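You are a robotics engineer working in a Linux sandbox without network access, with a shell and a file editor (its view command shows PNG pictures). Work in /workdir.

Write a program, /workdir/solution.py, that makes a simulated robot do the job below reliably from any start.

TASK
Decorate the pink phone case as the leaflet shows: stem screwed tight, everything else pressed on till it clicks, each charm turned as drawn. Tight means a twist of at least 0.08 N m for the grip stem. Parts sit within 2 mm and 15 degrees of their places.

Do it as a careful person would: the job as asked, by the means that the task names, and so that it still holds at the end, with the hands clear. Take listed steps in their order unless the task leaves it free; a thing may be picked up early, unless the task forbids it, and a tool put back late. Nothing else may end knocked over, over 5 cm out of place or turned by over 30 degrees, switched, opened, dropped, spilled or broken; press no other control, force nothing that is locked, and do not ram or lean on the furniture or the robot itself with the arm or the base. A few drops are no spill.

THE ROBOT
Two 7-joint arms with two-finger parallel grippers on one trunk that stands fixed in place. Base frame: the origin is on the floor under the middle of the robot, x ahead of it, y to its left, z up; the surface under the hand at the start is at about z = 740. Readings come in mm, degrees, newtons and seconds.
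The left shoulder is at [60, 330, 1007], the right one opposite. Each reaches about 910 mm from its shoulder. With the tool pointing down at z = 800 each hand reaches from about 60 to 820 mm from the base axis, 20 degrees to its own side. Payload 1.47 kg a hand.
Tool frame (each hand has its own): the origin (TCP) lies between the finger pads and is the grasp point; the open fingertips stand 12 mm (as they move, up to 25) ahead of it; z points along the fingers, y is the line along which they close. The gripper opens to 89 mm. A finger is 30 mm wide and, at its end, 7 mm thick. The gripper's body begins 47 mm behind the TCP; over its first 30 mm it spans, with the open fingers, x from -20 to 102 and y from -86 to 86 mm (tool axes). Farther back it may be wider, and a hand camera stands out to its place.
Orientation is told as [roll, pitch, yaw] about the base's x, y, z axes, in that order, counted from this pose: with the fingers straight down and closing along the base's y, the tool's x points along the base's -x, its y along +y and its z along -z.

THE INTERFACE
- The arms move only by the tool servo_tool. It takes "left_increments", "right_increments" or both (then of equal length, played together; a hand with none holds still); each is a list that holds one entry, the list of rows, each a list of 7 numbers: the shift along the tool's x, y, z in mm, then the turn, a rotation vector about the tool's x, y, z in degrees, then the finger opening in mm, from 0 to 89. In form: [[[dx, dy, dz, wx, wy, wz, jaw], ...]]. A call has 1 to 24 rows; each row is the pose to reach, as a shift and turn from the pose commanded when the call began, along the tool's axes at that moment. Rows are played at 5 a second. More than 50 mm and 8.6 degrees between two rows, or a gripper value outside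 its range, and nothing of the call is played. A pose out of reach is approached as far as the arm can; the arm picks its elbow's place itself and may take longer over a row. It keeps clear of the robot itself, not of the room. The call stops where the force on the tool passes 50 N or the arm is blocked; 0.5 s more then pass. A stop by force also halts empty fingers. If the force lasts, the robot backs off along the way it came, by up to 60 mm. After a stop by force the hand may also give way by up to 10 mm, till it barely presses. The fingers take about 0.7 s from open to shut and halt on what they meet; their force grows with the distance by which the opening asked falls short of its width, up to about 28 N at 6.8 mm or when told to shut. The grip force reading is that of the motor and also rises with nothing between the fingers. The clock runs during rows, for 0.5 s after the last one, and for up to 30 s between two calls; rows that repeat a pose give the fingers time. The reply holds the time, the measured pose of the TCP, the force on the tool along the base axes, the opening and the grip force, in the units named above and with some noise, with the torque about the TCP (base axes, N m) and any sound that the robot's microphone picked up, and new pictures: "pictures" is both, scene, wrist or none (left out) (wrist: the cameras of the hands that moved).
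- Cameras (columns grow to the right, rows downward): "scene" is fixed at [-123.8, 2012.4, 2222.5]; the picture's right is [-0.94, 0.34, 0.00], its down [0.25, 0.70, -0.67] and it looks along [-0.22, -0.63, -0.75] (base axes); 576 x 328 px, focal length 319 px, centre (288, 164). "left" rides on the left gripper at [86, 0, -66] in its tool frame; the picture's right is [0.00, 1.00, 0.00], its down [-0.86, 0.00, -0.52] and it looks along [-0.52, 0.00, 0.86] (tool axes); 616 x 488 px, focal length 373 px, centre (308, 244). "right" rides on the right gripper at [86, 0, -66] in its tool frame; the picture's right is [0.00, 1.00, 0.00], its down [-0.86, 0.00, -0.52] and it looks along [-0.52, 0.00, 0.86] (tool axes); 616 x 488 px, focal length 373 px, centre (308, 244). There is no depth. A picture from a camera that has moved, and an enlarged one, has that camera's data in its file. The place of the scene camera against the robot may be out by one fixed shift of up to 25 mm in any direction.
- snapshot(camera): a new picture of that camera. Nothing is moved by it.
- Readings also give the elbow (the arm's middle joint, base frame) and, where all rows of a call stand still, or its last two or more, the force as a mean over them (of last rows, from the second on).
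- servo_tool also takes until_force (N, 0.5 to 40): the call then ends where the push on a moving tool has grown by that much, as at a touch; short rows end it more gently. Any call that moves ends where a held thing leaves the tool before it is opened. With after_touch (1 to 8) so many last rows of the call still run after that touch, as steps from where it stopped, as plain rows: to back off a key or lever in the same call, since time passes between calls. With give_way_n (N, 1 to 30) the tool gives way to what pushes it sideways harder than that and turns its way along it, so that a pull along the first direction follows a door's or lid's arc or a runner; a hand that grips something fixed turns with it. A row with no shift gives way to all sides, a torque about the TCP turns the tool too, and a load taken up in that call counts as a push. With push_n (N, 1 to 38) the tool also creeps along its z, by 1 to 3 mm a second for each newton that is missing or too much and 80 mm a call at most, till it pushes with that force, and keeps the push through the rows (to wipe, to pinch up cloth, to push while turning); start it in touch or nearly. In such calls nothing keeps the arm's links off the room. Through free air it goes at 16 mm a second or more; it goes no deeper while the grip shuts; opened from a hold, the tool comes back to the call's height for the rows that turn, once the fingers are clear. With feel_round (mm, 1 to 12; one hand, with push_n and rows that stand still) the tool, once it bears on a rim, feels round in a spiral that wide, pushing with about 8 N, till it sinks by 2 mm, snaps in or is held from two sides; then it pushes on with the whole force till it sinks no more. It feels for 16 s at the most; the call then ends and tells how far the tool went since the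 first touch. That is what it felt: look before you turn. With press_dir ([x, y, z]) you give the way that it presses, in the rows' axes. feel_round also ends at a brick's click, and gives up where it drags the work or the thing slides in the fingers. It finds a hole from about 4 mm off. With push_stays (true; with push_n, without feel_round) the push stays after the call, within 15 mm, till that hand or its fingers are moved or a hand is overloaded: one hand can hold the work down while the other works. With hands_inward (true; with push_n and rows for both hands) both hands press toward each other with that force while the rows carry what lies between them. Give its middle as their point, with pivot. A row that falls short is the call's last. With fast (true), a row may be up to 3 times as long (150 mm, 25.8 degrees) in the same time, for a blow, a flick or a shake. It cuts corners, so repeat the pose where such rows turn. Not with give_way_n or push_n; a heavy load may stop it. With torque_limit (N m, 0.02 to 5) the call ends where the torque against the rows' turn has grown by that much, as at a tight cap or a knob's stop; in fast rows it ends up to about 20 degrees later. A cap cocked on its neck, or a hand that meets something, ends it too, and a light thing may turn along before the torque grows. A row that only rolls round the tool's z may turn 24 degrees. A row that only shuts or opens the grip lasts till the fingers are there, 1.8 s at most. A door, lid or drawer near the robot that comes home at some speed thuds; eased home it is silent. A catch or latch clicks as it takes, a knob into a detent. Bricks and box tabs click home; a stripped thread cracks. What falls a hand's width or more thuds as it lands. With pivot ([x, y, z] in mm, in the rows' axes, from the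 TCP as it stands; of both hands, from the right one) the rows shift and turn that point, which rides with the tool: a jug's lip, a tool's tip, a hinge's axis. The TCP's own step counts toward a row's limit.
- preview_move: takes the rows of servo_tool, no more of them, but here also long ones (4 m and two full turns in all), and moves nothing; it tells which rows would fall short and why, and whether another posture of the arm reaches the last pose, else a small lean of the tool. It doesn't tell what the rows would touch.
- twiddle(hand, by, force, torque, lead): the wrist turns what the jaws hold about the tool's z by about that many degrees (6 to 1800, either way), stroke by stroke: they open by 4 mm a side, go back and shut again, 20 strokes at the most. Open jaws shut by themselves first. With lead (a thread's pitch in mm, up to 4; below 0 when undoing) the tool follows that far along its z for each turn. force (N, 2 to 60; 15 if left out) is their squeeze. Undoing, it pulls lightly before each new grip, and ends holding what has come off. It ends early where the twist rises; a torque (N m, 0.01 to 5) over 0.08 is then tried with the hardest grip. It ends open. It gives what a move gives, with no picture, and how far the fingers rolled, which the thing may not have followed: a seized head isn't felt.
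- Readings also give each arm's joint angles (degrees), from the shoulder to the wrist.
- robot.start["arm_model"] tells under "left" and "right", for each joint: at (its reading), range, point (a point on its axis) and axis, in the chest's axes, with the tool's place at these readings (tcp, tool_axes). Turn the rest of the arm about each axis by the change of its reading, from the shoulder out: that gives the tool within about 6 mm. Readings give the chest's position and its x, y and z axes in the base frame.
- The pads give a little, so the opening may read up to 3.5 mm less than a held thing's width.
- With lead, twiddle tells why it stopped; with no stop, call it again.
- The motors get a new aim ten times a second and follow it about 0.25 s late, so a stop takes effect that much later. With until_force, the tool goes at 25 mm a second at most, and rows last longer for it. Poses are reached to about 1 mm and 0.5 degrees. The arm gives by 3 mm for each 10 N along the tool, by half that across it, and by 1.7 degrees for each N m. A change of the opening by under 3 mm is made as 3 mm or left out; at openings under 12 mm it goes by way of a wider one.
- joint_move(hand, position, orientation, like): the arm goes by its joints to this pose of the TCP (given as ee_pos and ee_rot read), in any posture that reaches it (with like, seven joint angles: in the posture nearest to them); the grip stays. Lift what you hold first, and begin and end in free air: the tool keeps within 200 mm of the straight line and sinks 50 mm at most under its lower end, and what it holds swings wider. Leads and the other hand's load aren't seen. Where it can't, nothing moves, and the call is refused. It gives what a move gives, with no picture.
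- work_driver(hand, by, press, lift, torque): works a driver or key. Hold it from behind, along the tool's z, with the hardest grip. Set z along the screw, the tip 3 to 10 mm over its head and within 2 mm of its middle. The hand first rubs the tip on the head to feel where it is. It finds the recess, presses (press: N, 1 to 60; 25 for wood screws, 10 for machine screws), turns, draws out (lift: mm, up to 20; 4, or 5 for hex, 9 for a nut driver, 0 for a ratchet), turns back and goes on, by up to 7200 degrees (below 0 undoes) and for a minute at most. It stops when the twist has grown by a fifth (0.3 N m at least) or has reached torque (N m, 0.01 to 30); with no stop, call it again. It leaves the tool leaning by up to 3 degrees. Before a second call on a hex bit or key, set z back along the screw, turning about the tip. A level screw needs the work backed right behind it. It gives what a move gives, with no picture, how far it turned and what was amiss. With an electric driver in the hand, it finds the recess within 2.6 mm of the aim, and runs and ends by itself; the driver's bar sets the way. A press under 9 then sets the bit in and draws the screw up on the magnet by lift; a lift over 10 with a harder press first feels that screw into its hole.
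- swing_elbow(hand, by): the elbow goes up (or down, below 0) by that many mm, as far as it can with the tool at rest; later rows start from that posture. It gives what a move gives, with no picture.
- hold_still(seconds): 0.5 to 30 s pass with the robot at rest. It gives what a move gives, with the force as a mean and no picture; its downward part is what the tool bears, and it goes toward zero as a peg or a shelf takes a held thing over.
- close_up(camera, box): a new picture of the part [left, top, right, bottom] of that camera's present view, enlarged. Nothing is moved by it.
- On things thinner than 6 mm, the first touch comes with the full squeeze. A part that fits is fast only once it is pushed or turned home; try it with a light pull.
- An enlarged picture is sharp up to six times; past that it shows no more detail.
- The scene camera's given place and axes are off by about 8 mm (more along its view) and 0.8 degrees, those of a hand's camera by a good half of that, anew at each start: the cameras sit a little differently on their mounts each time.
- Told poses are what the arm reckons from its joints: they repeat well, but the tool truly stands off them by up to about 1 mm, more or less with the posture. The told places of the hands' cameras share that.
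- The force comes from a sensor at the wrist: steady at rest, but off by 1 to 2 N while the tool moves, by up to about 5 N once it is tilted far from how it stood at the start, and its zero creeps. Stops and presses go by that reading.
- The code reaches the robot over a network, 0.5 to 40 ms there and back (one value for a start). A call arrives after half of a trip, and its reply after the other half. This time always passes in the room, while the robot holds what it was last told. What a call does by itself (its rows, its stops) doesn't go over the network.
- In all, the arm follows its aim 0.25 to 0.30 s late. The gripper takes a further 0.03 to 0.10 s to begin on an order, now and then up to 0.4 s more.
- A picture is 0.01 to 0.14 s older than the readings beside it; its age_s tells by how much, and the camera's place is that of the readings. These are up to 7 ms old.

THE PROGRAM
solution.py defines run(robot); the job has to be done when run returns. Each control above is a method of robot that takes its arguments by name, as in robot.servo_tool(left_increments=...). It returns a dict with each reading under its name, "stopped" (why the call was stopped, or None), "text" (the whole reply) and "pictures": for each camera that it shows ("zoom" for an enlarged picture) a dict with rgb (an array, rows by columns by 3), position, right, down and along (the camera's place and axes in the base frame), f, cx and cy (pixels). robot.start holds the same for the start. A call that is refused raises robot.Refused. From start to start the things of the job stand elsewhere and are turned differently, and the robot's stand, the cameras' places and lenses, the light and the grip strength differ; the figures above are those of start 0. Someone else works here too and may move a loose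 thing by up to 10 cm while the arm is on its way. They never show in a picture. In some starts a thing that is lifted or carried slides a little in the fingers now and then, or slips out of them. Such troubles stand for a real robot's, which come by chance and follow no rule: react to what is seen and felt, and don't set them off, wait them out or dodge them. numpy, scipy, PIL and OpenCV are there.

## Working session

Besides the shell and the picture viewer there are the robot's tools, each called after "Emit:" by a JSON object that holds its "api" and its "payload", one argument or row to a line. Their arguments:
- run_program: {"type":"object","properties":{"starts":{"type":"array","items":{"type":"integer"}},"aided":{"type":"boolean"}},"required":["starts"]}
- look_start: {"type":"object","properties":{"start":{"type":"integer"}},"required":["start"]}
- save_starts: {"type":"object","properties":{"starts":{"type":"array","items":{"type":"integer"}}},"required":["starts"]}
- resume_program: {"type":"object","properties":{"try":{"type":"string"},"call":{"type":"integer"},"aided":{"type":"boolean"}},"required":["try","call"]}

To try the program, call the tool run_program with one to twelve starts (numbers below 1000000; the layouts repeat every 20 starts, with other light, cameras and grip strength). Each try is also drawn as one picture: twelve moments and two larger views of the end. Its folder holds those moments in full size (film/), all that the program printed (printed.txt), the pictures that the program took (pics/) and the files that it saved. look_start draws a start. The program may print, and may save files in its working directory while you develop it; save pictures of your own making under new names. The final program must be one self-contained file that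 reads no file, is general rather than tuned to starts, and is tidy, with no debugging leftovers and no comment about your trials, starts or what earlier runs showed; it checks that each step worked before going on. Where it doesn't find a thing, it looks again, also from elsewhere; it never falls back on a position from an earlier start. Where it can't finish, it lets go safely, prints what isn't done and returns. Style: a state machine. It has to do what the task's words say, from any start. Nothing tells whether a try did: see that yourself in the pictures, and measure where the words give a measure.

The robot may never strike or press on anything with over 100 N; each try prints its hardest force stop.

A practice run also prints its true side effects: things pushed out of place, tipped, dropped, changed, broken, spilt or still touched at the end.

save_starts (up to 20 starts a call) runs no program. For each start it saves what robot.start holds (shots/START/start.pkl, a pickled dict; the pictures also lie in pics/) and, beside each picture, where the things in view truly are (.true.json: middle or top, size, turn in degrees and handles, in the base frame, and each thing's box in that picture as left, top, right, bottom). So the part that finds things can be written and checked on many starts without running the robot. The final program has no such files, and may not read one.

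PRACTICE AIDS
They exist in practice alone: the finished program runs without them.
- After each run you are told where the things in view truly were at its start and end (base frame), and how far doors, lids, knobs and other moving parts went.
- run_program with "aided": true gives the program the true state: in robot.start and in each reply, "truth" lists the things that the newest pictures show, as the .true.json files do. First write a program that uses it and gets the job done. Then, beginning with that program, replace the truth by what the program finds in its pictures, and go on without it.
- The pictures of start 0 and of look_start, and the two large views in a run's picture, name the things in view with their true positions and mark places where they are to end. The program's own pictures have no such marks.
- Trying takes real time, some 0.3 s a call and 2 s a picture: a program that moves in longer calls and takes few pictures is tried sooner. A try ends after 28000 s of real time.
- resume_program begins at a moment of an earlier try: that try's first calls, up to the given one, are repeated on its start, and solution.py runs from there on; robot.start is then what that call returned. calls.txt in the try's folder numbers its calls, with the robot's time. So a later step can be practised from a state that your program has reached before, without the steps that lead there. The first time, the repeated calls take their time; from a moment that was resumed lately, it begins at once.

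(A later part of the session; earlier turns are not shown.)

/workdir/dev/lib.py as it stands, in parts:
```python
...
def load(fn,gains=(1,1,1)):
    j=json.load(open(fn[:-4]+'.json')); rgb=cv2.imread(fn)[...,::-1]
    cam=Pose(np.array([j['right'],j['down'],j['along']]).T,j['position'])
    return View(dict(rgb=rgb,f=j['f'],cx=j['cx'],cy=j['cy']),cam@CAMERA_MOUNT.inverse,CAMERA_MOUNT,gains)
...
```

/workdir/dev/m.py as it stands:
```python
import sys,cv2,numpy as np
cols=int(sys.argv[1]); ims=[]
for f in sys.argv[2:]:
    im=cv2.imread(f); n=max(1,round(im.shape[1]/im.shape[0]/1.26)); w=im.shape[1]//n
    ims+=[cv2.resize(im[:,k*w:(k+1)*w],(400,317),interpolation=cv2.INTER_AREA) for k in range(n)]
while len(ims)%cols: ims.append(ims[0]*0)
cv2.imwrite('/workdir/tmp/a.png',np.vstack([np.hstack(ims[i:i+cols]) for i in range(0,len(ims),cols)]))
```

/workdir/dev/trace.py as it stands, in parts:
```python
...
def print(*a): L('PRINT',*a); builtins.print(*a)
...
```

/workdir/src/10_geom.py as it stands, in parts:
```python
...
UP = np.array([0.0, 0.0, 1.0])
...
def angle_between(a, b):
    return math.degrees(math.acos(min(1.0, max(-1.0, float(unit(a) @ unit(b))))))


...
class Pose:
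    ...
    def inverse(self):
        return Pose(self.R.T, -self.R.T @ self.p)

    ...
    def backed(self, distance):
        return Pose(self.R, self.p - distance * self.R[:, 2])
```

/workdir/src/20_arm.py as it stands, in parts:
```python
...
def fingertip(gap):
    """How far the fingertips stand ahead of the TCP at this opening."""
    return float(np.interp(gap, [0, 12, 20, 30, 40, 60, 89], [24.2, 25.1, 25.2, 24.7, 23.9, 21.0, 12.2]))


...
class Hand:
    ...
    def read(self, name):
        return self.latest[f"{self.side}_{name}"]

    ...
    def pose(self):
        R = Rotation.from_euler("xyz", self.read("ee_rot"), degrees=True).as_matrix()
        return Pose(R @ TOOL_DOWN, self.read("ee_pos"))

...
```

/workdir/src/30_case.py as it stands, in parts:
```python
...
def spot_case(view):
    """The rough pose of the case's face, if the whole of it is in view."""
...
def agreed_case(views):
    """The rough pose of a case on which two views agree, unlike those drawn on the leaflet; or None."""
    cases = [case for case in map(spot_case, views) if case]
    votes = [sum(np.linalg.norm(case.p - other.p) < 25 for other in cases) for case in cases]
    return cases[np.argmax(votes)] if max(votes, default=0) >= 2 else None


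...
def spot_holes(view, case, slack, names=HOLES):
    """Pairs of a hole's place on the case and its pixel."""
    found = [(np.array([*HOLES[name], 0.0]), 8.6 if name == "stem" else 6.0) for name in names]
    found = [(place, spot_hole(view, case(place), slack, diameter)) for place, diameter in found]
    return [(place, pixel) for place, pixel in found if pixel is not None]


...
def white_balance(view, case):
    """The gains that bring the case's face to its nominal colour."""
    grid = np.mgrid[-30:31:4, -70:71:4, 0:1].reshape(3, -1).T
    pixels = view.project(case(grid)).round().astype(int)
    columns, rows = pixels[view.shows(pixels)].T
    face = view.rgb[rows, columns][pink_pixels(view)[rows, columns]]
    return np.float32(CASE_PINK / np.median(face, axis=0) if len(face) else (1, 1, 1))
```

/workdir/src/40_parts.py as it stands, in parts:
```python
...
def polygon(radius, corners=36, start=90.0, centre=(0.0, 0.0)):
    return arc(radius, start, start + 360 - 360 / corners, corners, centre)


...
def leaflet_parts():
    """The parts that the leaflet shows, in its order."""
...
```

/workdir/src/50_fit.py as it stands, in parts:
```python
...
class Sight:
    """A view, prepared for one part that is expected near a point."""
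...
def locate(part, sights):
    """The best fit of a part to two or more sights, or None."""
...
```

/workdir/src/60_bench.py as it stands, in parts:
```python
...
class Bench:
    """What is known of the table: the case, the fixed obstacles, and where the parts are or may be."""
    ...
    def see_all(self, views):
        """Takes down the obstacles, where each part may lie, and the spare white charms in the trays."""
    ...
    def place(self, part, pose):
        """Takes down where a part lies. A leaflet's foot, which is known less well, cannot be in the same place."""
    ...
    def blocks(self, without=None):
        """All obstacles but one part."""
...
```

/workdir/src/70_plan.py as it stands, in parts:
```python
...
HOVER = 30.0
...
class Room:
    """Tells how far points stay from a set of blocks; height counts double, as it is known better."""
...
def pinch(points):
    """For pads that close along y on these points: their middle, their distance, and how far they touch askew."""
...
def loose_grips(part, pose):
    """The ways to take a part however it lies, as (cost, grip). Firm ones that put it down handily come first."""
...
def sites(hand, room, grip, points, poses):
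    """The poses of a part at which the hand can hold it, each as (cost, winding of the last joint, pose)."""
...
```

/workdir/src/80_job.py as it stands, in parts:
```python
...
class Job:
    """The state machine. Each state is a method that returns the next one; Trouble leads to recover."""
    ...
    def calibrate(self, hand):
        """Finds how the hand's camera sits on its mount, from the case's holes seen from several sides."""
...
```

```bash
cd /workdir && cat runs/055_start1011/printed.txt; wc -l runs/055_start1011/calls.txt; sed -n 255,400p runs/055_start1011/calls.txt | awk '{printf "%s:%s:%s ", $1,$2,$4}'; echo; ls runs/055_start1011/pics/*.png | xargs -n1 basename | tr '\n' ' '
```

```text
triangle: it is no longer where it was
triangle: the fingers did not close on it as planned
The case is decorated.
482 runs/055_start1011/calls.txt
255:415.1:close_up 256:420.8:servo_tool 257:420.9:close_up 258:421.8:joint_move 259:423.2:servo_tool 260:424.7:servo_tool 261:426.6:servo_tool 262:429.6:servo_tool 263:430.7:joint_move 264:433.6:servo_tool 265:433.6:close_up 266:438.9:servo_tool 267:438.9:snapshot 268:441.0:servo_tool 269:441.1:snapshot 270:443.4:servo_tool 271:443.4:close_up 272:445.3:servo_tool 273:445.3:close_up 274:448.6:servo_tool 275:448.6:close_up 276:450.4:servo_tool 277:450.5:close_up 278:466.3:servo_tool 279:466.3:close_up 280:468.4:servo_tool 281:470.0:servo_tool 282:470.8:joint_move 283:472.1:servo_tool 284:473.9:servo_tool 285:475.8:servo_tool 286:478.8:servo_tool 287:479.6:joint_move 288:482.5:servo_tool 289:482.5:close_up 290:484.4:servo_tool 291:484.4:close_up 292:487.5:servo_tool 293:487.5:close_up 294:489.4:servo_tool 295:489.4:close_up 296:495.9:servo_tool 297:496.8:joint_move 298:501.2:servo_tool 299:502.2:servo_tool 300:502.3:close_up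 301:504.3:servo_tool 302:505.3:servo_tool 303:506.7:servo_tool 304:508.1:servo_tool 305:509.0:swing_elbow 306:514.4:servo_tool 307:516.4:servo_tool 308:517.4:servo_tool 309:518.4:servo_tool 310:519.3:servo_tool 311:520.3:servo_tool 312:523.1:servo_tool 313:524.5:servo_tool 314:526.1:servo_tool 315:528.0:servo_tool 316:532.2:servo_tool 317:532.2:close_up 318:534.0:servo_tool 319:534.1:close_up 320:540.1:servo_tool 321:541.1:servo_tool 322:542.1:joint_move 323:545.9:servo_tool 324:546.0:close_up 325:548.0:servo_tool 326:549.0:servo_tool 327:550.0:servo_tool 328:551.6:servo_tool 329:553.0:servo_tool 330:556.1:servo_tool 331:557.1:servo_tool 332:559.8:servo_tool 333:561.2:servo_tool 334:562.8:servo_tool 335:564.7:servo_tool 336:568.7:servo_tool 337:570.4:joint_move 338:573.4:servo_tool 339:573.5:close_up 340:575.3:servo_tool 341:575.3:close_up 342:579.7:servo_tool 343:580.5:joint_move 344:584.5:servo_tool 345:585.5:servo_tool 346:586.5:servo_tool 347:586.5:close_up 348:588.6:servo_tool 349:589.5:servo_tool 350:590.9:servo_tool 351:592.3:servo_tool 352:595.9:servo_tool 353:595.9:snapshot 354:596.0:close_up 355:597.9:servo_tool 356:600.6:servo_tool 357:601.8:servo_tool 358:602.8:servo_tool 359:602.8:snapshot 360:602.9:close_up 361:604.7:servo_tool 362:606.5:servo_tool 363:608.0:servo_tool 364:611.1:servo_tool 365:612.5:servo_tool 366:614.3:servo_tool 367:616.2:servo_tool 368:618.0:servo_tool 369:618.0:snapshot 370:618.1:close_up 371:619.2:swing_elbow 372:623.0:servo_tool 373:623.9:joint_move 374:626.5:servo_tool 375:626.5:close_up 376:628.4:servo_tool 377:628.4:close_up 378:634.6:servo_tool 379:636.2:servo_tool 380:636.2:close_up 381:638.3:servo_tool 382:639.6:servo_tool 383:641.0:servo_tool 384:642.1:swing_elbow 385:647.6:servo_tool 386:648.5:servo_tool 387:648.6:snapshot 388:648.6:close_up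 389:650.6:servo_tool 390:652.9:servo_tool 391:654.1:servo_tool 392:655.1:servo_tool 393:655.1:snapshot 394:655.1:close_up 395:657.0:servo_tool 396:658.0:servo_tool 397:658.9:servo_tool 398:659.9:servo_tool 399:661.8:servo_tool 400:663.3:servo_tool 
000_left.png 000_right.png 000_scene.png 002_left.png 004_right.png 006_left.png 009_right.png 014_left.png 016_left.png 019_left.png 021_left.png 023_left.png 026_left.png 032_right.png 034_right.png 037_right.png 039_right.png 041_right.png 044_right.png 046_zoom.png 048_zoom.png 051_zoom.png 057_right.png 058_zoom.png 065_right.png 066_zoom.png 097_right.png 098_zoom.png 103_zoom.png 105_zoom.png 107_zoom.png 117_left.png 118_zoom.png 123_left.png 124_zoom.png 138_left.png 139_zoom.png 141_zoom.png 143_zoom.png 146_zoom.png 151_left.png 152_zoom.png 161_left.png 162_zoom.png 172_left.png 173_zoom.png 175_zoom.png 177_zoom.png 180_zoom.png 186_left.png 187_zoom.png 193_left.png 194_zoom.png 207_left.png 208_zoom.png 212_zoom.png 214_zoom.png 217_zoom.png 222_right.png 223_zoom.png 228_right.png 229_zoom.png 240_right.png 241_zoom.png 246_zoom.png 248_zoom.png 250_zoom.png 259_left.png 260_zoom.png 266_left.png 267_zoom.png 278_left.png 279_zoom.png 285_zoom.png 287_zoom.png 289_zoom.png 298_zoom.png 300_right.png 302_right.png 304_zoom.png 306_zoom.png 309_zoom.png 311_zoom.png 313_zoom.png 324_zoom.png 326_zoom.png 328_zoom.png 330_zoom.png 336_zoom.png 354_zoom.png 356_zoom.png 361_zoom.png 377_zoom.png 379_zoom.png 386_zoom.png 392_right.png 393_zoom.png 398_right.png 399_zoom.png 409_right.png 410_zoom.png 415_zoom.png 417_zoom.png 420_zoom.png 427_left.png 428_zoom.png 434_left.png 435_zoom.png 447_left.png 448_zoom.png 456_zoom.png 459_zoom.png 461_zoom.png 466_right.png 467_zoom.png 473_right.png 474_zoom.png 487_right.png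 488_zoom.png 491_zoom.png 493_zoom.png 497_zoom.png 506_zoom.png 507_zoom.png 513_zoom.png 514_zoom.png 523_left.png 524_zoom.png 
```

```bash
cd /workdir/runs/055_start1011/pics && python /workdir/dev/m.py 4 285_zoom.png 287_zoom.png 289_zoom.png 298_zoom.png 300_right.png 302_right.png 304_zoom.png 306_zoom.png 309_zoom.png 311_zoom.png 313_zoom.png 324_zoom.png 326_zoom.png 328_zoom.png 330_zoom.png 336_zoom.png
```

```text
(no output)
```

View /workdir/tmp/a.png

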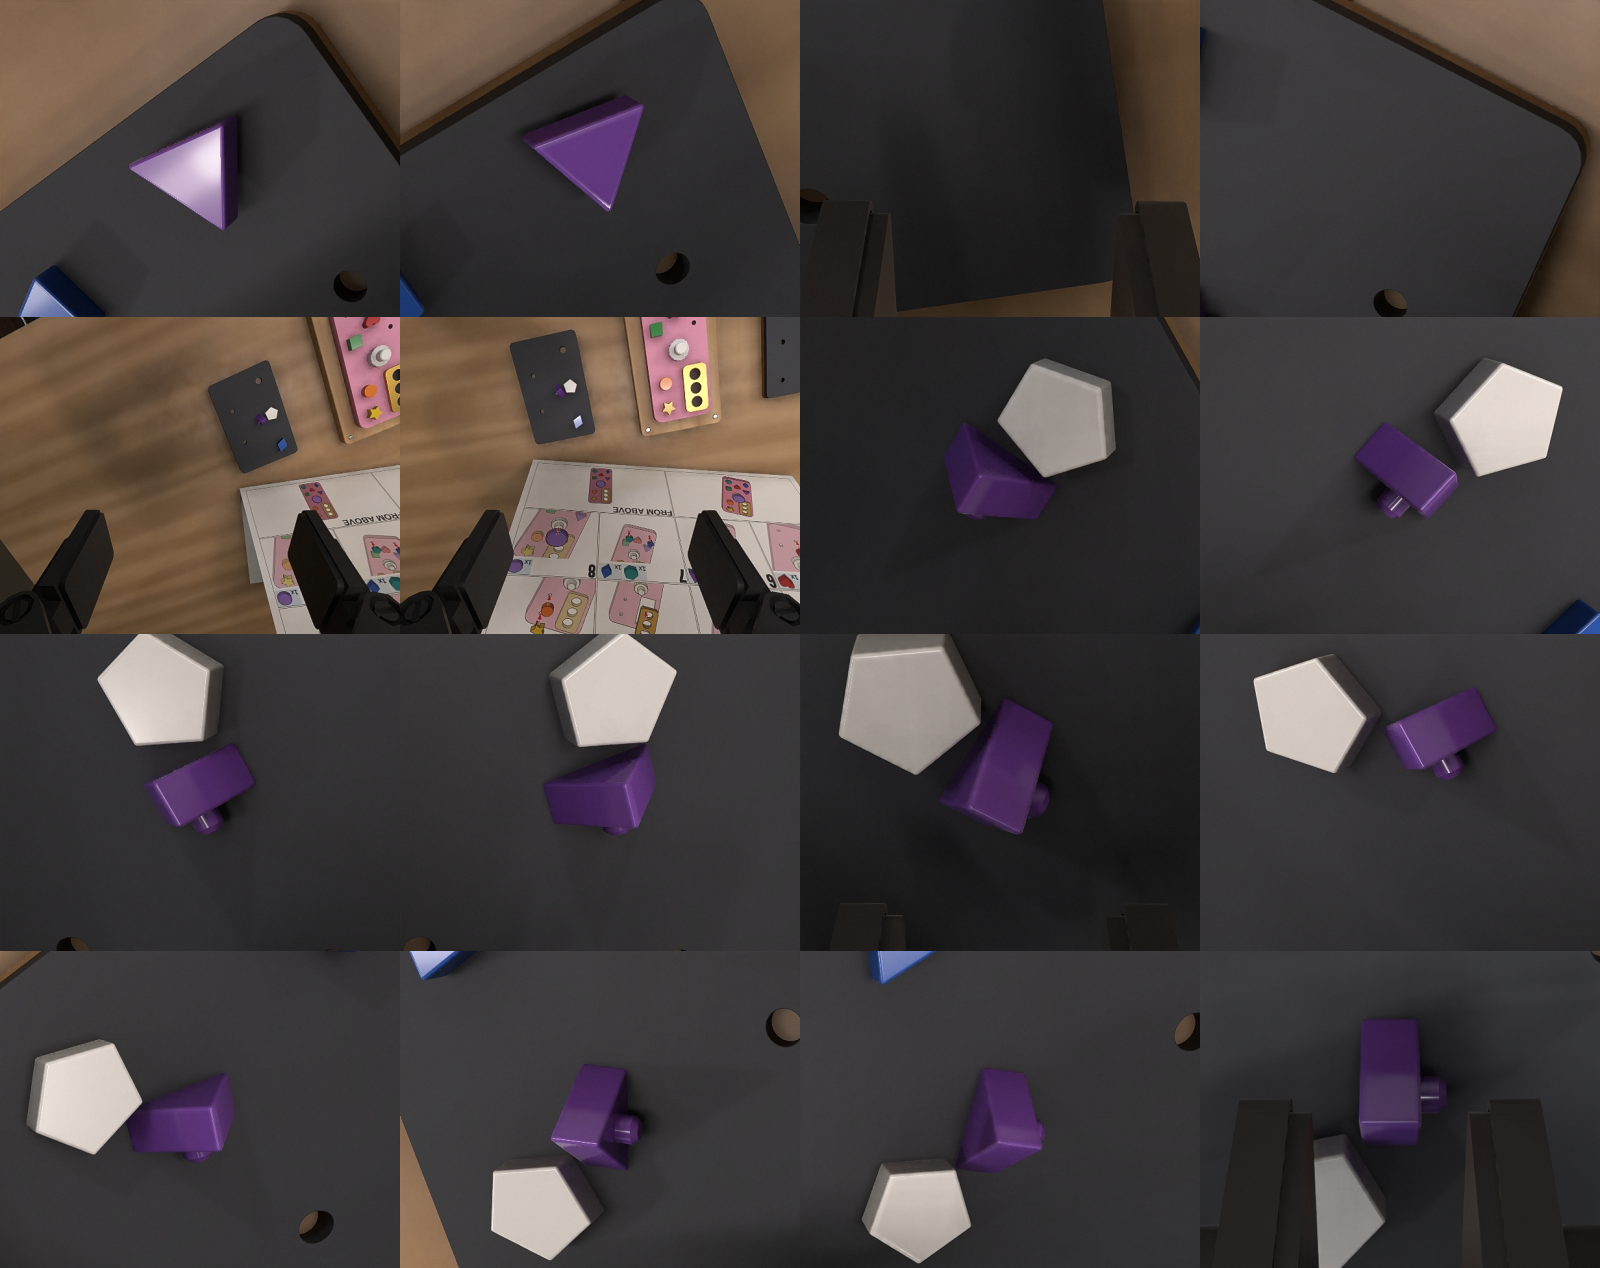

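```bash
cd /workdir && cat > tmp/pent.py <<'E'
import sys,json,glob,cv2,numpy as np
d=sys.argv[1]; P=np.array([float(sys.argv[2]),float(sys.argv[3]),760.])
for f in sorted(glob.glob(d+'/pics/*.png'),key=lambda p:int(p.split('/')[-1].split('_')[0])):
    if 'scene' in f: continue
    j=json.load(open(f[:-3]+'json')); im=cv2.imread(f)
    R=np.array([j['right'],j['down'],j['along']]).T; p=np.array(j['position'])
    l=(P-p)@R
    if l[2]<20: continue
    u=np.array([j['cx'],j['cy']])+j['f']*l[:2]/l[2]; s=j['f']/l[2]
    if s<1.3 or (u<8*s).any() or u[0]>im.shape[1]-8*s or u[1]>im.shape[0]-8*s: continue
    g=np.mgrid[-16:16:0.1,-16:16:0.1]; pts=np.stack([g[0]+P[0],g[1]+P[1],g[0]*0+P[2]],-1)
    l=(pts-p)@R; uv=(np.array([j['cx'],j['cy']])+j['f']*l[...,:2]/l[...,2:]).astype(np.float32)
    top=cv2.remap(im,uv[...,0],uv[...,1],cv2.INTER_LINEAR)
    hsv=cv2.cvtColor(top,cv2.COLOR_BGR2HSV); v=hsv[...,2].astype(float); pale=hsv[...,1]<70
    hi=np.percentile(v[pale],92) if pale.any() else 0
    m=(pale&(v>0.85*hi)&(v>100)).astype(np.uint8)
    cs=cv2.findContours(m,cv2.RETR_EXTERNAL,cv2.CHAIN_APPROX_NONE)[0]
    if not cs: continue
    c=max(cs,key=cv2.contourArea); A=cv2.contourArea(c)/100
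    c=c[:,0,::-1]*0.1; cen=c.mean(0); z=(c-cen)@[1,1j]
    k=(np.abs(z)*np.exp(5j*np.angle(z))).mean()
    print(f.split('/')[-1],'area %.0f'%A,'centre',(cen-16).round(1),'yaw mod72 %.1f'%(np.degrees(np.angle(k))/5%72),'strength %.2f'%abs(k))
E
python tmp/pent.py runs/055_start1011 499 -130
```

```text
014_left.png area 210 centre [3.8 2.8] yaw mod72 25.1 strength 0.99
023_left.png area 213 centre [-5.8  1.3] yaw mod72 25.1 strength 1.05
032_right.png area 198 centre [-5.5  5.1] yaw mod72 24.8 strength 1.00
037_right.png area 149 centre [-0.3 11. ] yaw mod72 25.3 strength 0.74
041_right.png area 196 centre [5.3 6.6] yaw mod72 24.9 strength 1.08
057_right.png area 180 centre [-7.   9.2] yaw mod72 25.8 strength 0.62
065_right.png area 170 centre [-7.1  9.9] yaw mod72 26.9 strength 0.55
151_left.png area 212 centre [-0.4 -4.9] yaw mod72 24.2 strength 1.02
161_left.png area 210 centre [-0.4 -4.7] yaw mod72 25.1 strength 1.04
172_left.png area 211 centre [-0.4 -5.1] yaw mod72 24.6 strength 1.00
186_left.png area 213 centre [-4.8 -2.4] yaw mod72 24.9 strength 1.02
193_left.png area 213 centre [-4.4 -2.4] yaw mod72 24.8 strength 1.02
304_zoom.png area 196 centre [-1.6  3.2] yaw mod72 24.1 strength 1.03
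306_zoom.png area 191 centre [-4.4 -2.3] yaw mod72 24.3 strength 1.05
309_zoom.png area 189 centre [4.1 2.5] yaw mod72 24.7 strength 1.01
311_zoom.png area 193 centre [-2.1  1.9] yaw mod72 24.9 strength 1.02
313_zoom.png area 188 centre [4.6 2.5] yaw mod72 24.8 strength 0.96
324_zoom.png area 193 centre [ 6.6 -0.9] yaw mod72 32.7 strength 1.02
326_zoom.png area 193 centre [2.  2.3] yaw mod72 32.7 strength 1.09
336_zoom.png area 96 centre [-4.7 -4.8] yaw mod72 4.6 strength 0.57
487_right.png area 145 centre [-9.  10.9] yaw mod72 36.3 strength 0.38
```

```bash
cd /workdir && cat dev/trace.py && cat dev/sum.py && cat dev/scramble.py && cat tmp/opt.py && cat tmp/ed.py && grep -h -i spare runs/053_start*/printed.txt | head -20
```

```text
# ---- dev tracing
import pickle,time,traceback,builtins
np.set_printoptions(suppress=True,linewidth=200,precision=2)
_LOG=open('trace.txt','w'); _J=[None]; _T={}; _N=[0]; _DATA=[]
def L(*a): builtins.print('%6.1f'%(_J[0].hands[0].latest['t'] if _J[0] else 0),*a,file=_LOG,flush=True)
def print(*a): L('PRINT',*a); builtins.print(*a)
def _tn(n): return {'stem':'grip stem','guard':'camera guard','disc':'grip disc'}.get(n,n+' charm')
_note=Hand.note
def note(self,r):
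    _note(self,r); _N[0]+=1
    t=r.get('truth')
    if t:
        if isinstance(t,dict): t=t['things']
        _T.update({x['name']:x for x in t})
    if not r.get('pictures'):
        tx=r['text']; h=[l.strip().replace('the force on the tool changed by as much as was asked; the commanded pose now lies on the row\'s line, as far along as the tool got','UF')[:200] for l in tx.split('\n') if not l.startswith(('left_','right_','chest','t:','left joints','right joints','truth'))]
        L('   #%d'%_N[0],self.side[0],self.pose.p,'w%.0f'%self.winding(self.pose),'E%.0f'%(unit(np.cross(UP,self.pose([0,0,-WRIST])-self.shoulder))@(self.read('elbow')-self.shoulder)),'F',self.force,'gap',self.gap,*h)
    return r
Hand.note=note
_fit=Fit.__init__; _FITS=[]
def fit_init(self,part,sights,*a,**k): _fit(self,part,sights,*a,**k); self.sights=sights; self.part=part; _FITS.append(self)
Fit.__init__=fit_init
def _show(tag):
    if not _FITS: return
    F=max((f for f in _FITS if f.sights[-1] is _FITS[-1].sights[-1]),key=lambda f:f.score); _FITS.clear(); part=F.part; t=_T.get(_tn(part.name))
    e=''
    if t: e='err %s T%d'%(min((P(part.shape.middle)-t['centre'] for P in part.twins(F.pose,360)),key=np.linalg.norm).round(1),t['tilt'])
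    L(' fit',tag,F.pose.p,'tilt %.1f yaw %.1f score %.0f out %.2f amiss %.2f'%(F.pose.tilt,heading(F.pose.R[:,0]),F.score,F.outline,F.amiss),e)
    ims=[]
    for s,k in zip(F.sights,F.slack):
        im=np.clip(s.view.rgb*1.4,0,255).astype(np.uint8); P=F.pose.shifted(k)
        pts,ac,ln,outer=part.shape.visible(P.inverse(s.view.camera.p))
        for u,o in zip(s.view.project(P(pts)),outer): cv2.circle(im,tuple(int(x*16) for x in u),30,(0,255,0) if o else (255,0,255),-1,16,4)
        cv2.putText(im,'%d %s %s'%(_N[0],part.name,tag),(5,30),0,0.9,(255,255,255),2); ims.append(im)
    cv2.imwrite('f%03d_%s_%s.jpg'%(_N[0],part.name,tag),np.hstack(ims)[...,::-1])
def _wrap(name,state):
    f=getattr(Job,name)
    def g(self,*a,**k):
        _J[0]=self; t0=time.process_time()
        if state: L('==',name,self.part.name if self.part else '')
        if name=='see_hold': h0=self.hand.held
        if name in('see_case','see_stem'): c0=self.hand.case
        try: r=f(self,*a,**k)
        except Trouble: raise
        except Exception: L(traceback.format_exc()); raise
        finally:
            if name in('inspect','see_hold','see_stem','check','see_source') or state: _show(name)
        if name=='see_hold': L(' held',self.hand.held.p,'moved',self.hand.held.p-h0.p,'turn',turn_of(self.hand.held.R@h0.R.T))
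        if name in('see_case','see_stem'): L(' case',self.hand.case.p,'moved',self.hand.case(self.part.seat)-c0(self.part.seat),'yaw %.2f'%heading(self.hand.case.R[:,0]))
        if name=='calibrate': L(' mount',a[0].mount.p-CAMERA_MOUNT.p,'case',a[0].case.p)
        if name=='decide' and self.plan: p=self.plan; L(' plan',p.hand.side,'('+p.then.__name__[:4]+',%.0f,%.0f,%.0f)'%(heading(p.grip.tool.R[:,1]),angle_between(p.grip.tool.R[:,2],-UP),(p.grip.tool.inverse(self.part.shape.middle))[0]),'w %.1f'%p.grip.width,'pick',np.array(p.hand.posture(p.source@p.grip.tool)).round(),'put',np.array(p.hand.posture(p.target@p.grip.tool)).round(),'cpu %.1f'%(time.process_time()-t0))
        if name=='check' and _tn(self.part.name) in _T: L(' TRUTH',_T[_tn(self.part.name)],'seat',self.bench.seat(self.part).p)
        return r
    g.__name__=name; setattr(Job,name,g)
for _n in 'survey find decide pick carry gauge insert screw release check recover finish tamp set_down nudge hand_over put_aside reseat'.split():
    if hasattr(Job,_n): _wrap(_n,True)
for _n in 'inspect see_hold see_case see_stem calibrate see_source'.split():
    if hasattr(Job,_n): _wrap(_n,False)

def _hw(name):
    f=getattr(Hand,name)
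    def g(self,*a,**k):
        r=f(self,*a,**k); J=_J[0]
        if self.held and J.plan and J.plan.then==J.gauge: L(' >',name,a[0] if name!='touch' else '',((self.pose@self.held).p-J.aim().p).round(1),J.sounds or '')
        return r
    setattr(Hand,name,g)
for _n in('touch','press','push'): _hw(_n)
import sys,glob,re
for f in sorted(glob.glob(f'/workdir/runs/{sys.argv[1]}*/trace.txt')):
    print('#####',f.split('/')[-2]); line=''
    for l in open(f):
        l=re.sub(r' +',' ',l.strip()).replace('[ ','[').replace(' ]',']'); t,_,b=l.partition(' ')
        if b.startswith('== '):
            w=b.split()
            if w[1]=='find': print(line); line=f'{t} {w[2]}:'
            elif w[1] not in('decide','pick','carry','gauge','insert','release','check','survey','screw'): line+=' '+w[1].upper()
        elif b.startswith('fit inspect'): line+=' T'+re.search(r'tilt (\d+)',b)[1]
        elif b.startswith('plan'): line+=' '+b[5]+b[b.index('('):b.index(')')+1].replace(' ','')
        elif b.startswith('>') and len(sys.argv)>2: line+=' '+b[2:].replace('touch ','t').replace('press ','p').replace("{'snap'}",'S')
        elif b.startswith('PRINT'): line+=' !!'+b[6:].split(': ',1)[-1][:110]
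        elif b.startswith('fit check') and len(sys.argv)>2: line+=' chk'+re.search(r'out (\S+)',b)[1]
        elif b.startswith('TRUTH'):
            d=eval(b[6:b.index('}')+1]); line+=' =>z%d y%d T%d'%(d['centre'][2],d['yaw'],d['tilt'])
        elif 'pop' in b or 'thud' in b or 'leant' in b or 'Traceback' in b: line+=' **'+re.search('pop|thud|leant|Traceback',b)[0]
    print(line)

# ---- dev: drop every part once on its way, to practise the recovery
_carry=Job.carry; _dropped=set(); _RNG=[None]
def carry(self):
    hand=self.hand
    if _RNG[0] is None: _RNG[0]=np.random.default_rng(int(abs(self.robot.start['pictures']['left']['rgb'].astype(int).sum()))%100000+SEED)
    rng=_RNG[0]
    if self.part in _dropped or self.plan.then!=self.gauge or self.part.name in SKIP: return _carry(self)
    _dropped.add(self.part); self.bench.poses.pop(self.part,None)
    hand.move(hand.command.raised(12),4)
    goal=(self.plan.target@self.plan.grip.tool).raised(HOVER+5); s=rng.uniform(0.05,0.95); a=hand.command
    way=unit((goal.p-a.p)*[1,1,0]); speed=rng.uniform(*SPEED)
    p=a.p+s*(goal.p-a.p)-way*speed*0.6; p[2]=max(a.p[2]+8,818)+rng.uniform(0,15)
    if abs(p[0]-self.bench.case.p[0])<190 and abs(p[1]-self.bench.case.p[1])<150: p[2]+=10
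    R=turn(rng.normal(0,TILT,3)*[1,1,0])@a.R
    if not hand.reaches(Pose(R,p)): R=a.R
    self.go(hand,Pose(R,p))
    d=hand.command.R.T@way*speed*0.2; hand.jaw=hand.gap+16
    hand.play([(d*k,(0,0,0),0 if k<3 else hand.jaw) for k in range(1,7)]); hand.track(afresh=True); hand.set_jaw(0)
    raise Trouble('DROPPED v%.0f'%speed)
Job.carry=carry
SEED=12; SKIP=('stem','guard','round','square','triangle','hexagon','diamond','disc'); SPEED=(40,90); TILT=10
def edit(name, *pairs):
    p='/workdir/src/'+name+'.py'; s=open(p).read()
    for a,b in pairs:
        assert s.count(a)==1,(name,a,s.count(a))
        s=s.replace(a,b)
    open(p,'w').write(s)
```

```bash
cd /workdir; ls dev shots | head -80
```

```text
dev:
base.py
collect.py
drop.py
e1.py
flip.py
foot.py
giveup.py
gz.py
inject.py
last.py
lib.py
m.py
mkset.py
p1.py
p10.py
p11.py
p12.py
p13.py
p2.py
p3.py
p4.py
p5.py
p6.py
p7.py
p8.py
p9.py
plans.py
probe_b.py
probe_h.py
replay.py
scramble.py
side.py
stemonly.py
stop.py
sum.py
trace.py

shots:
0
1
10
11
12
13
14
15
16
17
18
19
2
3
4
5
6
7
8
9
```

```bash
cd /workdir; cat dev/replay.py dev/lib.py; ls shots/11 shots/11/pics; python - <<'E'
import json
t=json.load(open('/workdir/shots/11/pics/000_left.true.json'))
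t=t['things'] if isinstance(t,dict) else t
for x in t:
    if any(k in x['name'] for k in('oval','pent','tray')): print(x)
E
```

```text
exec(open('/workdir/dev/lib.py').read())
S=pickle.load(open('tmp/set.pkl','rb')); g=lambda s,k: float(re.search(k+r' (\S+)',s['line'])[1])
def sights(s):
    part=PARTS[s['part']]; out=[]
    for f,R,p,mR,mp,G in s['views']:
        v=load(f,G); v.camera=v.tool@Pose(mR,mp); out.append(Sight(v,part,s['p']))
    return part,out
def go(s):
    part,ss=sights(s); t=time.time(); f=locate(part,ss)
    print(s['run'][5:],s['call'],s['part'],len(ss),'T',s['T'],'was %.0f %.0f'%(s['tilt'],g(s,'score')),'now',f and '%.0f score %.0f out %.2f amiss %.2f %s'%(f.pose.tilt,f.score,f.outline,f.amiss,f.good),'%.1fs'%(time.time()-t),'' if f and abs(f.pose.tilt-s['T'])<12 else '<<<<',flush=True)
if __name__=='__main__':
    for s in S:
        if np.linalg.norm(s['err'])<12 and eval(sys.argv[1]): go(s)
import pickle,glob,time,sys
for _f in sorted(glob.glob('/workdir/src/*.py')): exec(compile(open(_f).read(),_f,'exec'))
np.set_printoptions(suppress=True,linewidth=200,precision=2)
def V(d,mount=CAMERA_MOUNT): return View(d,Pose(d['R'],d['p']),mount)
def mont(ims,cols,w=308):
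    ims=[cv2.resize(i,(w,int(w*488/616)),interpolation=cv2.INTER_AREA) for i in ims]
    while len(ims)%cols: ims.append(ims[0]*0)
    return np.vstack([np.hstack(ims[i:i+cols]) for i in range(0,len(ims),cols)])
def save(im,name='a'): cv2.imwrite(f'/workdir/tmp/{name}.png',np.ascontiguousarray(im[...,::-1]))
PARTS={p.name:p for p in leaflet_parts()}
TN={'stem':'grip stem','guard':'camera guard','disc':'grip disc'}
tn=lambda n: TN.get(n,n+' charm')
def overlay(view,part,pose,txt='',im=None):
    im=np.clip(view.rgb*1.3,0,255).astype(np.uint8) if im is None else im
    if pose is not None:
        pts,ac,ln,outer=part.shape.visible(pose.inverse(view.camera.p))
        for u,o in zip(view.project(pose(pts)),outer): cv2.circle(im,tuple(int(x*16) for x in u),36,(0,255,0) if o else (255,0,255),-1,16,4)
    cv2.putText(im,txt,(5,30),0,0.9,(255,255,255),2); return im
import json,os
def load(fn,gains=(1,1,1)):
    j=json.load(open(fn[:-4]+'.json')); rgb=cv2.imread(fn)[...,::-1]
    cam=Pose(np.array([j['right'],j['down'],j['along']]).T,j['position'])
    return View(dict(rgb=rgb,f=j['f'],cx=j['cx'],cy=j['cy']),cam@CAMERA_MOUNT.inverse,CAMERA_MOUNT,gains)
def gains_of(fn):
    w=load(fn); o=outlines(pink_pixels(w))[0]; m=cv2.fillPoly(np.zeros(w.rgb.shape[:2],np.uint8),[o],1)>0
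    return np.float32(CASE_PINK/np.median(w.rgb[m&pink_pixels(w)],axis=0))
shots/11:
pics
start.pkl

shots/11/pics:
000_left.json
000_left.png
000_left.true.json
000_right.json
000_right.png
000_right.true.json
000_scene.json
000_scene.png
000_scene.true.json
{'name': 'pentagon charm', 'centre': [499.0, -130.0, 754.0], 'size': [18.0, 18.0, 12.0], 'yaw': -65.0, 'tilt': 0, 'foot_top_z': [748.0, 760.0]}
```

```bash
cd /workdir && cat > dev/spares.py <<'E'
exec(open('/workdir/dev/lib.py').read())
CASE={0:(488,-30),1:(538,70),2:(488,70),3:(438,120),4:(638,120),5:(488,70),6:(588,20),7:(488,70),8:(488,20),9:(588,-30),10:(538,20),11:(488,20),12:(538,-30),13:(488,-30),14:(538,70),15:(538,-30),16:(588,20),17:(538,-30),18:(638,-30),19:(638,70)}
def bench_of(d):
    fs=sorted(glob.glob(d+'/pics/*.png'),key=lambda p:int(p.split('/')[-1].split('_')[0]))[3:]
    fs=fs[:next(k for k,f in enumerate(fs) if 'zoom' in f)]
    views=[(f.split('_')[-1][:-4],load(f)) for f in fs]
    n=4
    while not agreed_case([v for _,v in views[:n]]): n+=2
    case=agreed_case([v for _,v in views[:n]]); parts=leaflet_parts(); b=Bench(case,parts); M={}
    for side in('left','right'):
        S=[]
        for s,v in views[n:]:
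            if s==side:
                if side in M: v.camera=v.tool@M[side][0]
                h=spot_holes(v,spot_case(v) or case,13)
                if len(h)>=4:
                    S.append((v,h)); m,case,e=calibrate(S,case); M[side]=(m,None)
        M[side]=(m,np.median([white_balance(v,case) for v,_ in S],axis=0)); b.case=case
    for s,v in views[:n]: v.camera,v.gains=v.tool@M[s][0],np.float32(M[s][1])
    b.see_all([v for _,v in views[:n]]); return b,M,views,n
if __name__=='__main__':
  for d in sorted(sum((glob.glob(f'/workdir/runs/{a}*') for a in sys.argv[1:]),[])):
    s=int(d.split('start')[-1]); b,M,views,n=bench_of(d); c=np.array([*CASE[s%20],756.])
    out=[]
    for nm,t in(('pent',c+(11,-150,0)),('oval',c+(-15,200,0))):
        e=min((p-t for p in b.spares),key=np.linalg.norm,default=None)
        out+=[nm,'MISSING' if e is None or np.linalg.norm(e)>25 else e.round(1)]
    print(s,len(b.trays),len(b.spares),*out,flush=True)
E
python dev/spares.py 054 055
```

```text
1000 2 2 pent [ 0.3 -0.7 -0.2] oval [1.3 1.3 0.5]
1001 2 2 pent [-1.4  1.8  3.4] oval [ 2.6  2.1 -1.3]
1002 2 2 pent [0.1 0.9 1.4] oval [ 3.1  2.6 -1.1]
1003 2 2 pent [ 1.4 -0.1  2.2] oval [ 3.3  2.  -1.7]
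1004 2 2 pent [1.6 0.4 0.8] oval [ 2.   2.3 -2.5]
1005 2 2 pent [-2.4 -0.2  4.9] oval [ 2.  -0.2 -2.6]
1006 2 2 pent [-0.7  1.9  3.4] oval [0.4 1.9 3.5]
1007 2 2 pent [ 0.4 -1.6  1.9] oval [ 4.   0.6 -2.1]
1008 3 7 pent [-0.1 -0.6  0.4] oval [ 2.8  1.7 -0.7]
1009 3 4 pent [ 2.8 -0.1  1.8] oval [3.9 1.5 0.7]
1010 2 2 pent [ 1.3 -1.2 -1.2] oval [ 4.4  1.8 -5. ]
1011 3 4 pent [ 2.4 -0.6 -0. ] oval [ 4.2  1.4 -2.5]
1012 3 5 pent [ 1.6 -1.  -0. ] oval [ 3.4  1.5 -0.4]
1013 2 2 pent [ 0.7 -0.2  2.1] oval [1.6 0.9 2.4]
1014 2 2 pent [ 1.3 -1.2  0.2] oval [ 3.7  1.9 -1.6]
1015 3 7 pent [-0.3  2.1  2.4] oval [1.1 1.9 3.8]
1016 4 2 pent [ 4.8 -1.9 -1.8] oval [ 6.2  2.6 -3. ]
1017 3 7 pent [ 3.9 -1.6 -1.6] oval [ 4.8  1.8 -1.6]
1018 2 2 pent [ 3.4 -0.3 -0.6] oval [3.2 2.5 0. ]
1019 2 2 pent [ 1.5 -0.5  0.9] oval [ 5.   1.5 -2.5]
```

```bash
cd /workdir && cat > tmp/r11.py <<'E'
__name__='x'
exec(open('/workdir/dev/spares.py').read())
d='/workdir/runs/055_start1011'
b,M,views,n=bench_of(d); part=[p for p in b.parts if p.name=='triangle'][0]
m,G=M['right']
def L(f):
    v=load(f'{d}/pics/{f}.png',G); v.camera=v.tool@m; return v
for fs,hov in ((('304_zoom','306_zoom','309_zoom','311_zoom'),'313_zoom'),(('324_zoom','326_zoom','328_zoom','330_zoom'),'336_zoom')):
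    ss=[Sight(L(f),part,np.array([505,-145,756.])) for f in fs]
    f=locate(part,ss); print(f.pose.p,f.pose.tilt,f.pose.R[:,2],f.outline)
    T=L(hov).tool; T=T.backed(-HOVER); print('tool',T.p,'\n',T.R)
    print('part middle in tool',T.inverse(f.pose(part.shape.middle)),'pent top in tool',T.inverse([499,-130,760.]))
    C=T.inverse(f.pose(part.shape.corners)); print('part extents',C.min(0),C.max(0))
    P=np.c_[polygon(9.3,5,25)+(499,-130),np.full(5,760.)]; print('pent corners top\n',T.inverse(P))
    print(b.spares)
E
python tmp/r11.py
```

```text
[ 503.78 -150.83  757.61] 90.7461593113478 [-0.43  0.9  -0.01] 0.9146018650909199
tool [ 493.8  -160.74  779.34] 
 [[ 0.57  0.82  0.  ]
 [ 0.82 -0.57  0.  ]
 [ 0.    0.   -1.  ]]
part middle in tool [12.68 -0.39 23.16] pent top in tool [ 28.16 -13.32  19.38]
part extents [ 5.6  -9.04 10.88] [25.84  7.16 27.34]
pent corners top
 [[ 36.19  -8.63  19.42]
 [ 35.1  -19.51  19.38]
 [ 24.42 -21.83  19.34]
 [ 18.91 -12.39  19.35]
 [ 26.19  -4.23  19.4 ]]
[array([ 501.39, -130.57,  755.97]), array([477.19, 221.39, 753.46]), array([646.32, 541.41, 748.84]), array([578.37, 572.83, 752.55])]
[ 511.82 -149.52  757.95] 90.46251596851343 [ 0.26  0.97 -0.01] 0.9044388942135198
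tool [ 514.99 -146.34  790.41] 
 [[ 0.91 -0.26  0.33]
 [-0.24 -0.97 -0.09]
 [ 0.34  0.   -0.94]]
part middle in tool [-15.97   1.88  30.2 ] pent top in tool [-28.97 -11.66  21.73]
part extents [-24.04  -4.14  19.49] [-6.3   7.83 38.14]
pent corners top
 [[-22.29 -17.66  24.17]
 [-32.26 -20.27  20.51]
 [-37.68 -10.98  18.54]
 [-31.07  -2.63  20.99]
 [-21.56  -6.75  24.47]]
[array([ 501.39, -130.57,  755.97]), array([477.19, 221.39, 753.46]), array([646.32, 541.41, 748.84]), array([578.37, 572.83, 752.55])]
```

```bash
cd /workdir && cat > tmp/r12.py <<'E'
__name__='x'
exec(open('/workdir/dev/spares.py').read())
d='/workdir/runs/055_start1011'
b,M,views,n=bench_of(d); part=[p for p in b.parts if p.name=='triangle'][0]
b.seated=b.parts[:6]
m,G=M['right']
def L(f):
    v=load(f'{d}/pics/{f}.png',G); v.camera=v.tool@m; return v
start=pickle.load(open('/workdir/shots/11/start.pkl','rb'))
class Rb: pass
rb=Rb(); rb.start=start; rb.Refused=KeyError
J=Job(rb); J.bench=b; J.part=part; J.parts=b.parts; J.tries=2
ss=[Sight(L(f),part,np.array([505,-145,756.])) for f in ('304_zoom','306_zoom','309_zoom','311_zoom')]
pose=locate(part,ss).pose; b.place(part,pose); room=Room(b.blocks(without=part))
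k=0; seen=set()
for cost,g in loose_grips(part,pose):
    if cost>55: break
    s=sites(J.hands[1],room,g,g.picking,[pose])
    key=tuple(np.round(g.tool.p,1))+tuple(np.round(g.tool.R.ravel(),2))
    if s and key not in seen:
        seen.add(key)
        P=g.tool.inverse(part.shape.points); C=P[P[:,2]<fingertip(g.width)-1]; mid,w,ask=pinch(C)
        on=C[np.abs(C[:,0])<15]; m2,w2,a2=pinch(on)
        print('%.1f +%.1f'%(cost,s[0][0]),'off axis %.0f'%angle_between(g.tool.R[:,1]*np.sign(g.tool.R[2,1]),UP),'lean %.0f'%angle_between((pose@g.tool).R[:,2],-UP),'shift %.0f w %.1f askew %.1f | on pad: mid %.1f w %.1f askew %.1f'%(mid[0],w,ask,m2[0],w2,a2),g.stance); k+=1
        if k>30: break
E
python tmp/r12.py
```

```text
20.9 +5.6 off axis 23 lean 10 shift 0 w 8.6 askew 0.0 | on pad: mid 0.0 w 8.6 askew 0.0 (0, -45)
21.2 +6.0 off axis 23 lean 10 shift -4 w 8.6 askew 0.0 | on pad: mid -4.0 w 8.6 askew 0.0 (0, -45)
21.2 +5.9 off axis 23 lean 10 shift 4 w 8.6 askew 0.0 | on pad: mid 4.0 w 8.6 askew 0.0 (0, -45)
21.7 +6.2 off axis 23 lean 10 shift -7 w 8.6 askew 0.0 | on pad: mid -7.0 w 8.6 askew 0.0 (0, -45)
22.4 +5.6 off axis 23 lean 10 shift -10 w 8.6 askew 0.0 | on pad: mid -10.0 w 8.6 askew 0.0 (0, -45)
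22.4 +5.6 off axis 23 lean 10 shift 10 w 8.6 askew 0.0 | on pad: mid 10.0 w 8.6 askew 0.0 (0, -45)
23.1 +6.2 off axis 23 lean 10 shift -12 w 8.6 askew 0.0 | on pad: mid -12.0 w 8.6 askew 0.0 (0, -45)
24.1 +4.0 off axis 30 lean 15 shift 12 w 14.5 askew 0.1 | on pad: mid 10.6 w 14.5 askew 0.1 (0, 45)
27.7 +2.4 off axis 30 lean 0 shift 12 w 14.8 askew 1.0 | on pad: mid 12.0 w 14.8 askew 1.0 (0, 0)
27.7 +2.8 off axis 30 lean 0 shift -12 w 14.8 askew 1.0 | on pad: mid -12.0 w 14.8 askew 1.0 (0, 0)
28.1 +2.8 off axis 30 lean 0 shift 12 w 14.5 askew 0.5 | on pad: mid 12.0 w 14.5 askew 0.5 (0, 0)
28.1 +3.2 off axis 30 lean 0 shift -12 w 14.5 askew 0.5 | on pad: mid -12.0 w 14.5 askew 0.5 (0, 0)
32.4 +4.3 off axis 11 lean 10 shift 16 w 8.2 askew 0.0 | on pad: mid 14.4 w 7.9 askew 0.4 (0, -45)
34.2 +4.4 off axis 15 lean 10 shift 16 w 8.5 askew 0.0 | on pad: mid 14.6 w 0.0 askew 0.0 (0, -45)
34.2 +4.8 off axis 15 lean 10 shift -16 w 8.5 askew 0.0 | on pad: mid -14.1 w 7.6 askew 0.4 (0, 45)
34.2 +4.3 off axis 15 lean 10 shift 16 w 8.5 askew 0.0 | on pad: mid 14.1 w 7.6 askew 0.4 (0, -45)
35.6 +6.0 off axis 10 lean 15 shift 16 w 13.3 askew 2.4 | on pad: mid 13.9 w 8.6 askew 2.0 (0, 45)
35.6 +3.1 off axis 10 lean 15 shift 16 w 13.2 askew 2.1 | on pad: mid 14.1 w 8.6 askew 2.0 (0, 45)
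35.6 +4.6 off axis 10 lean 15 shift 16 w 13.1 askew 1.8 | on pad: mid 14.2 w 8.6 askew 2.0 (0, 45)
36.0 +5.4 off axis 21 lean 20 shift 16 w 9.1 askew 0.1 | on pad: mid 13.8 w 8.4 askew 1.2 (0, -45)
36.0 +5.8 off axis 21 lean 20 shift -16 w 9.1 askew 0.1 | on pad: mid -13.8 w 8.4 askew 1.2 (0, 45)
36.0 +4.2 off axis 10 lean 0 shift 16 w 13.2 askew 1.8 | on pad: mid 13.7 w 8.2 askew 0.0 (0, 45)
36.1 +3.4 off axis 10 lean 0 shift 16 w 13.3 askew 2.4 | on pad: mid 13.5 w 8.2 askew 0.0 (0, 45)
39.2 +6.3 off axis 20 lean 0 shift -16 w 8.7 askew 0.0 | on pad: mid -13.9 w 0.8 askew 0.0 (0, -45)
39.2 +5.7 off axis 20 lean 0 shift 16 w 8.7 askew 0.0 | on pad: mid 13.9 w 0.8 askew 0.0 (0, 45)
39.2 +5.7 off axis 23 lean 20 shift 16 w 9.6 askew 1.8 | on pad: mid 15.0 w 0.0 askew 0.0 (0, -45)
39.2 +6.5 off axis 23 lean 20 shift -16 w 9.6 askew 1.8 | on pad: mid -12.8 w 8.5 askew 3.1 (0, 45)
39.2 +6.2 off axis 23 lean 20 shift 16 w 9.6 askew 1.8 | on pad: mid 12.8 w 8.5 askew 3.1 (0, -45)
39.5 +4.4 off axis 20 lean 15 shift 16 w 8.7 askew 0.0 | on pad: mid 14.3 w 2.7 askew 0.8 (0, 45)
39.5 +3.4 off axis 23 lean 10 shift 16 w 13.7 askew 0.0 | on pad: mid 14.0 w 12.9 askew 0.0 (0, -45)
39.5 +3.8 off axis 23 lean 10 shift -16 w 13.7 askew 0.0 | on pad: mid -14.0 w 12.9 askew 0.0 (0, 45)
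```

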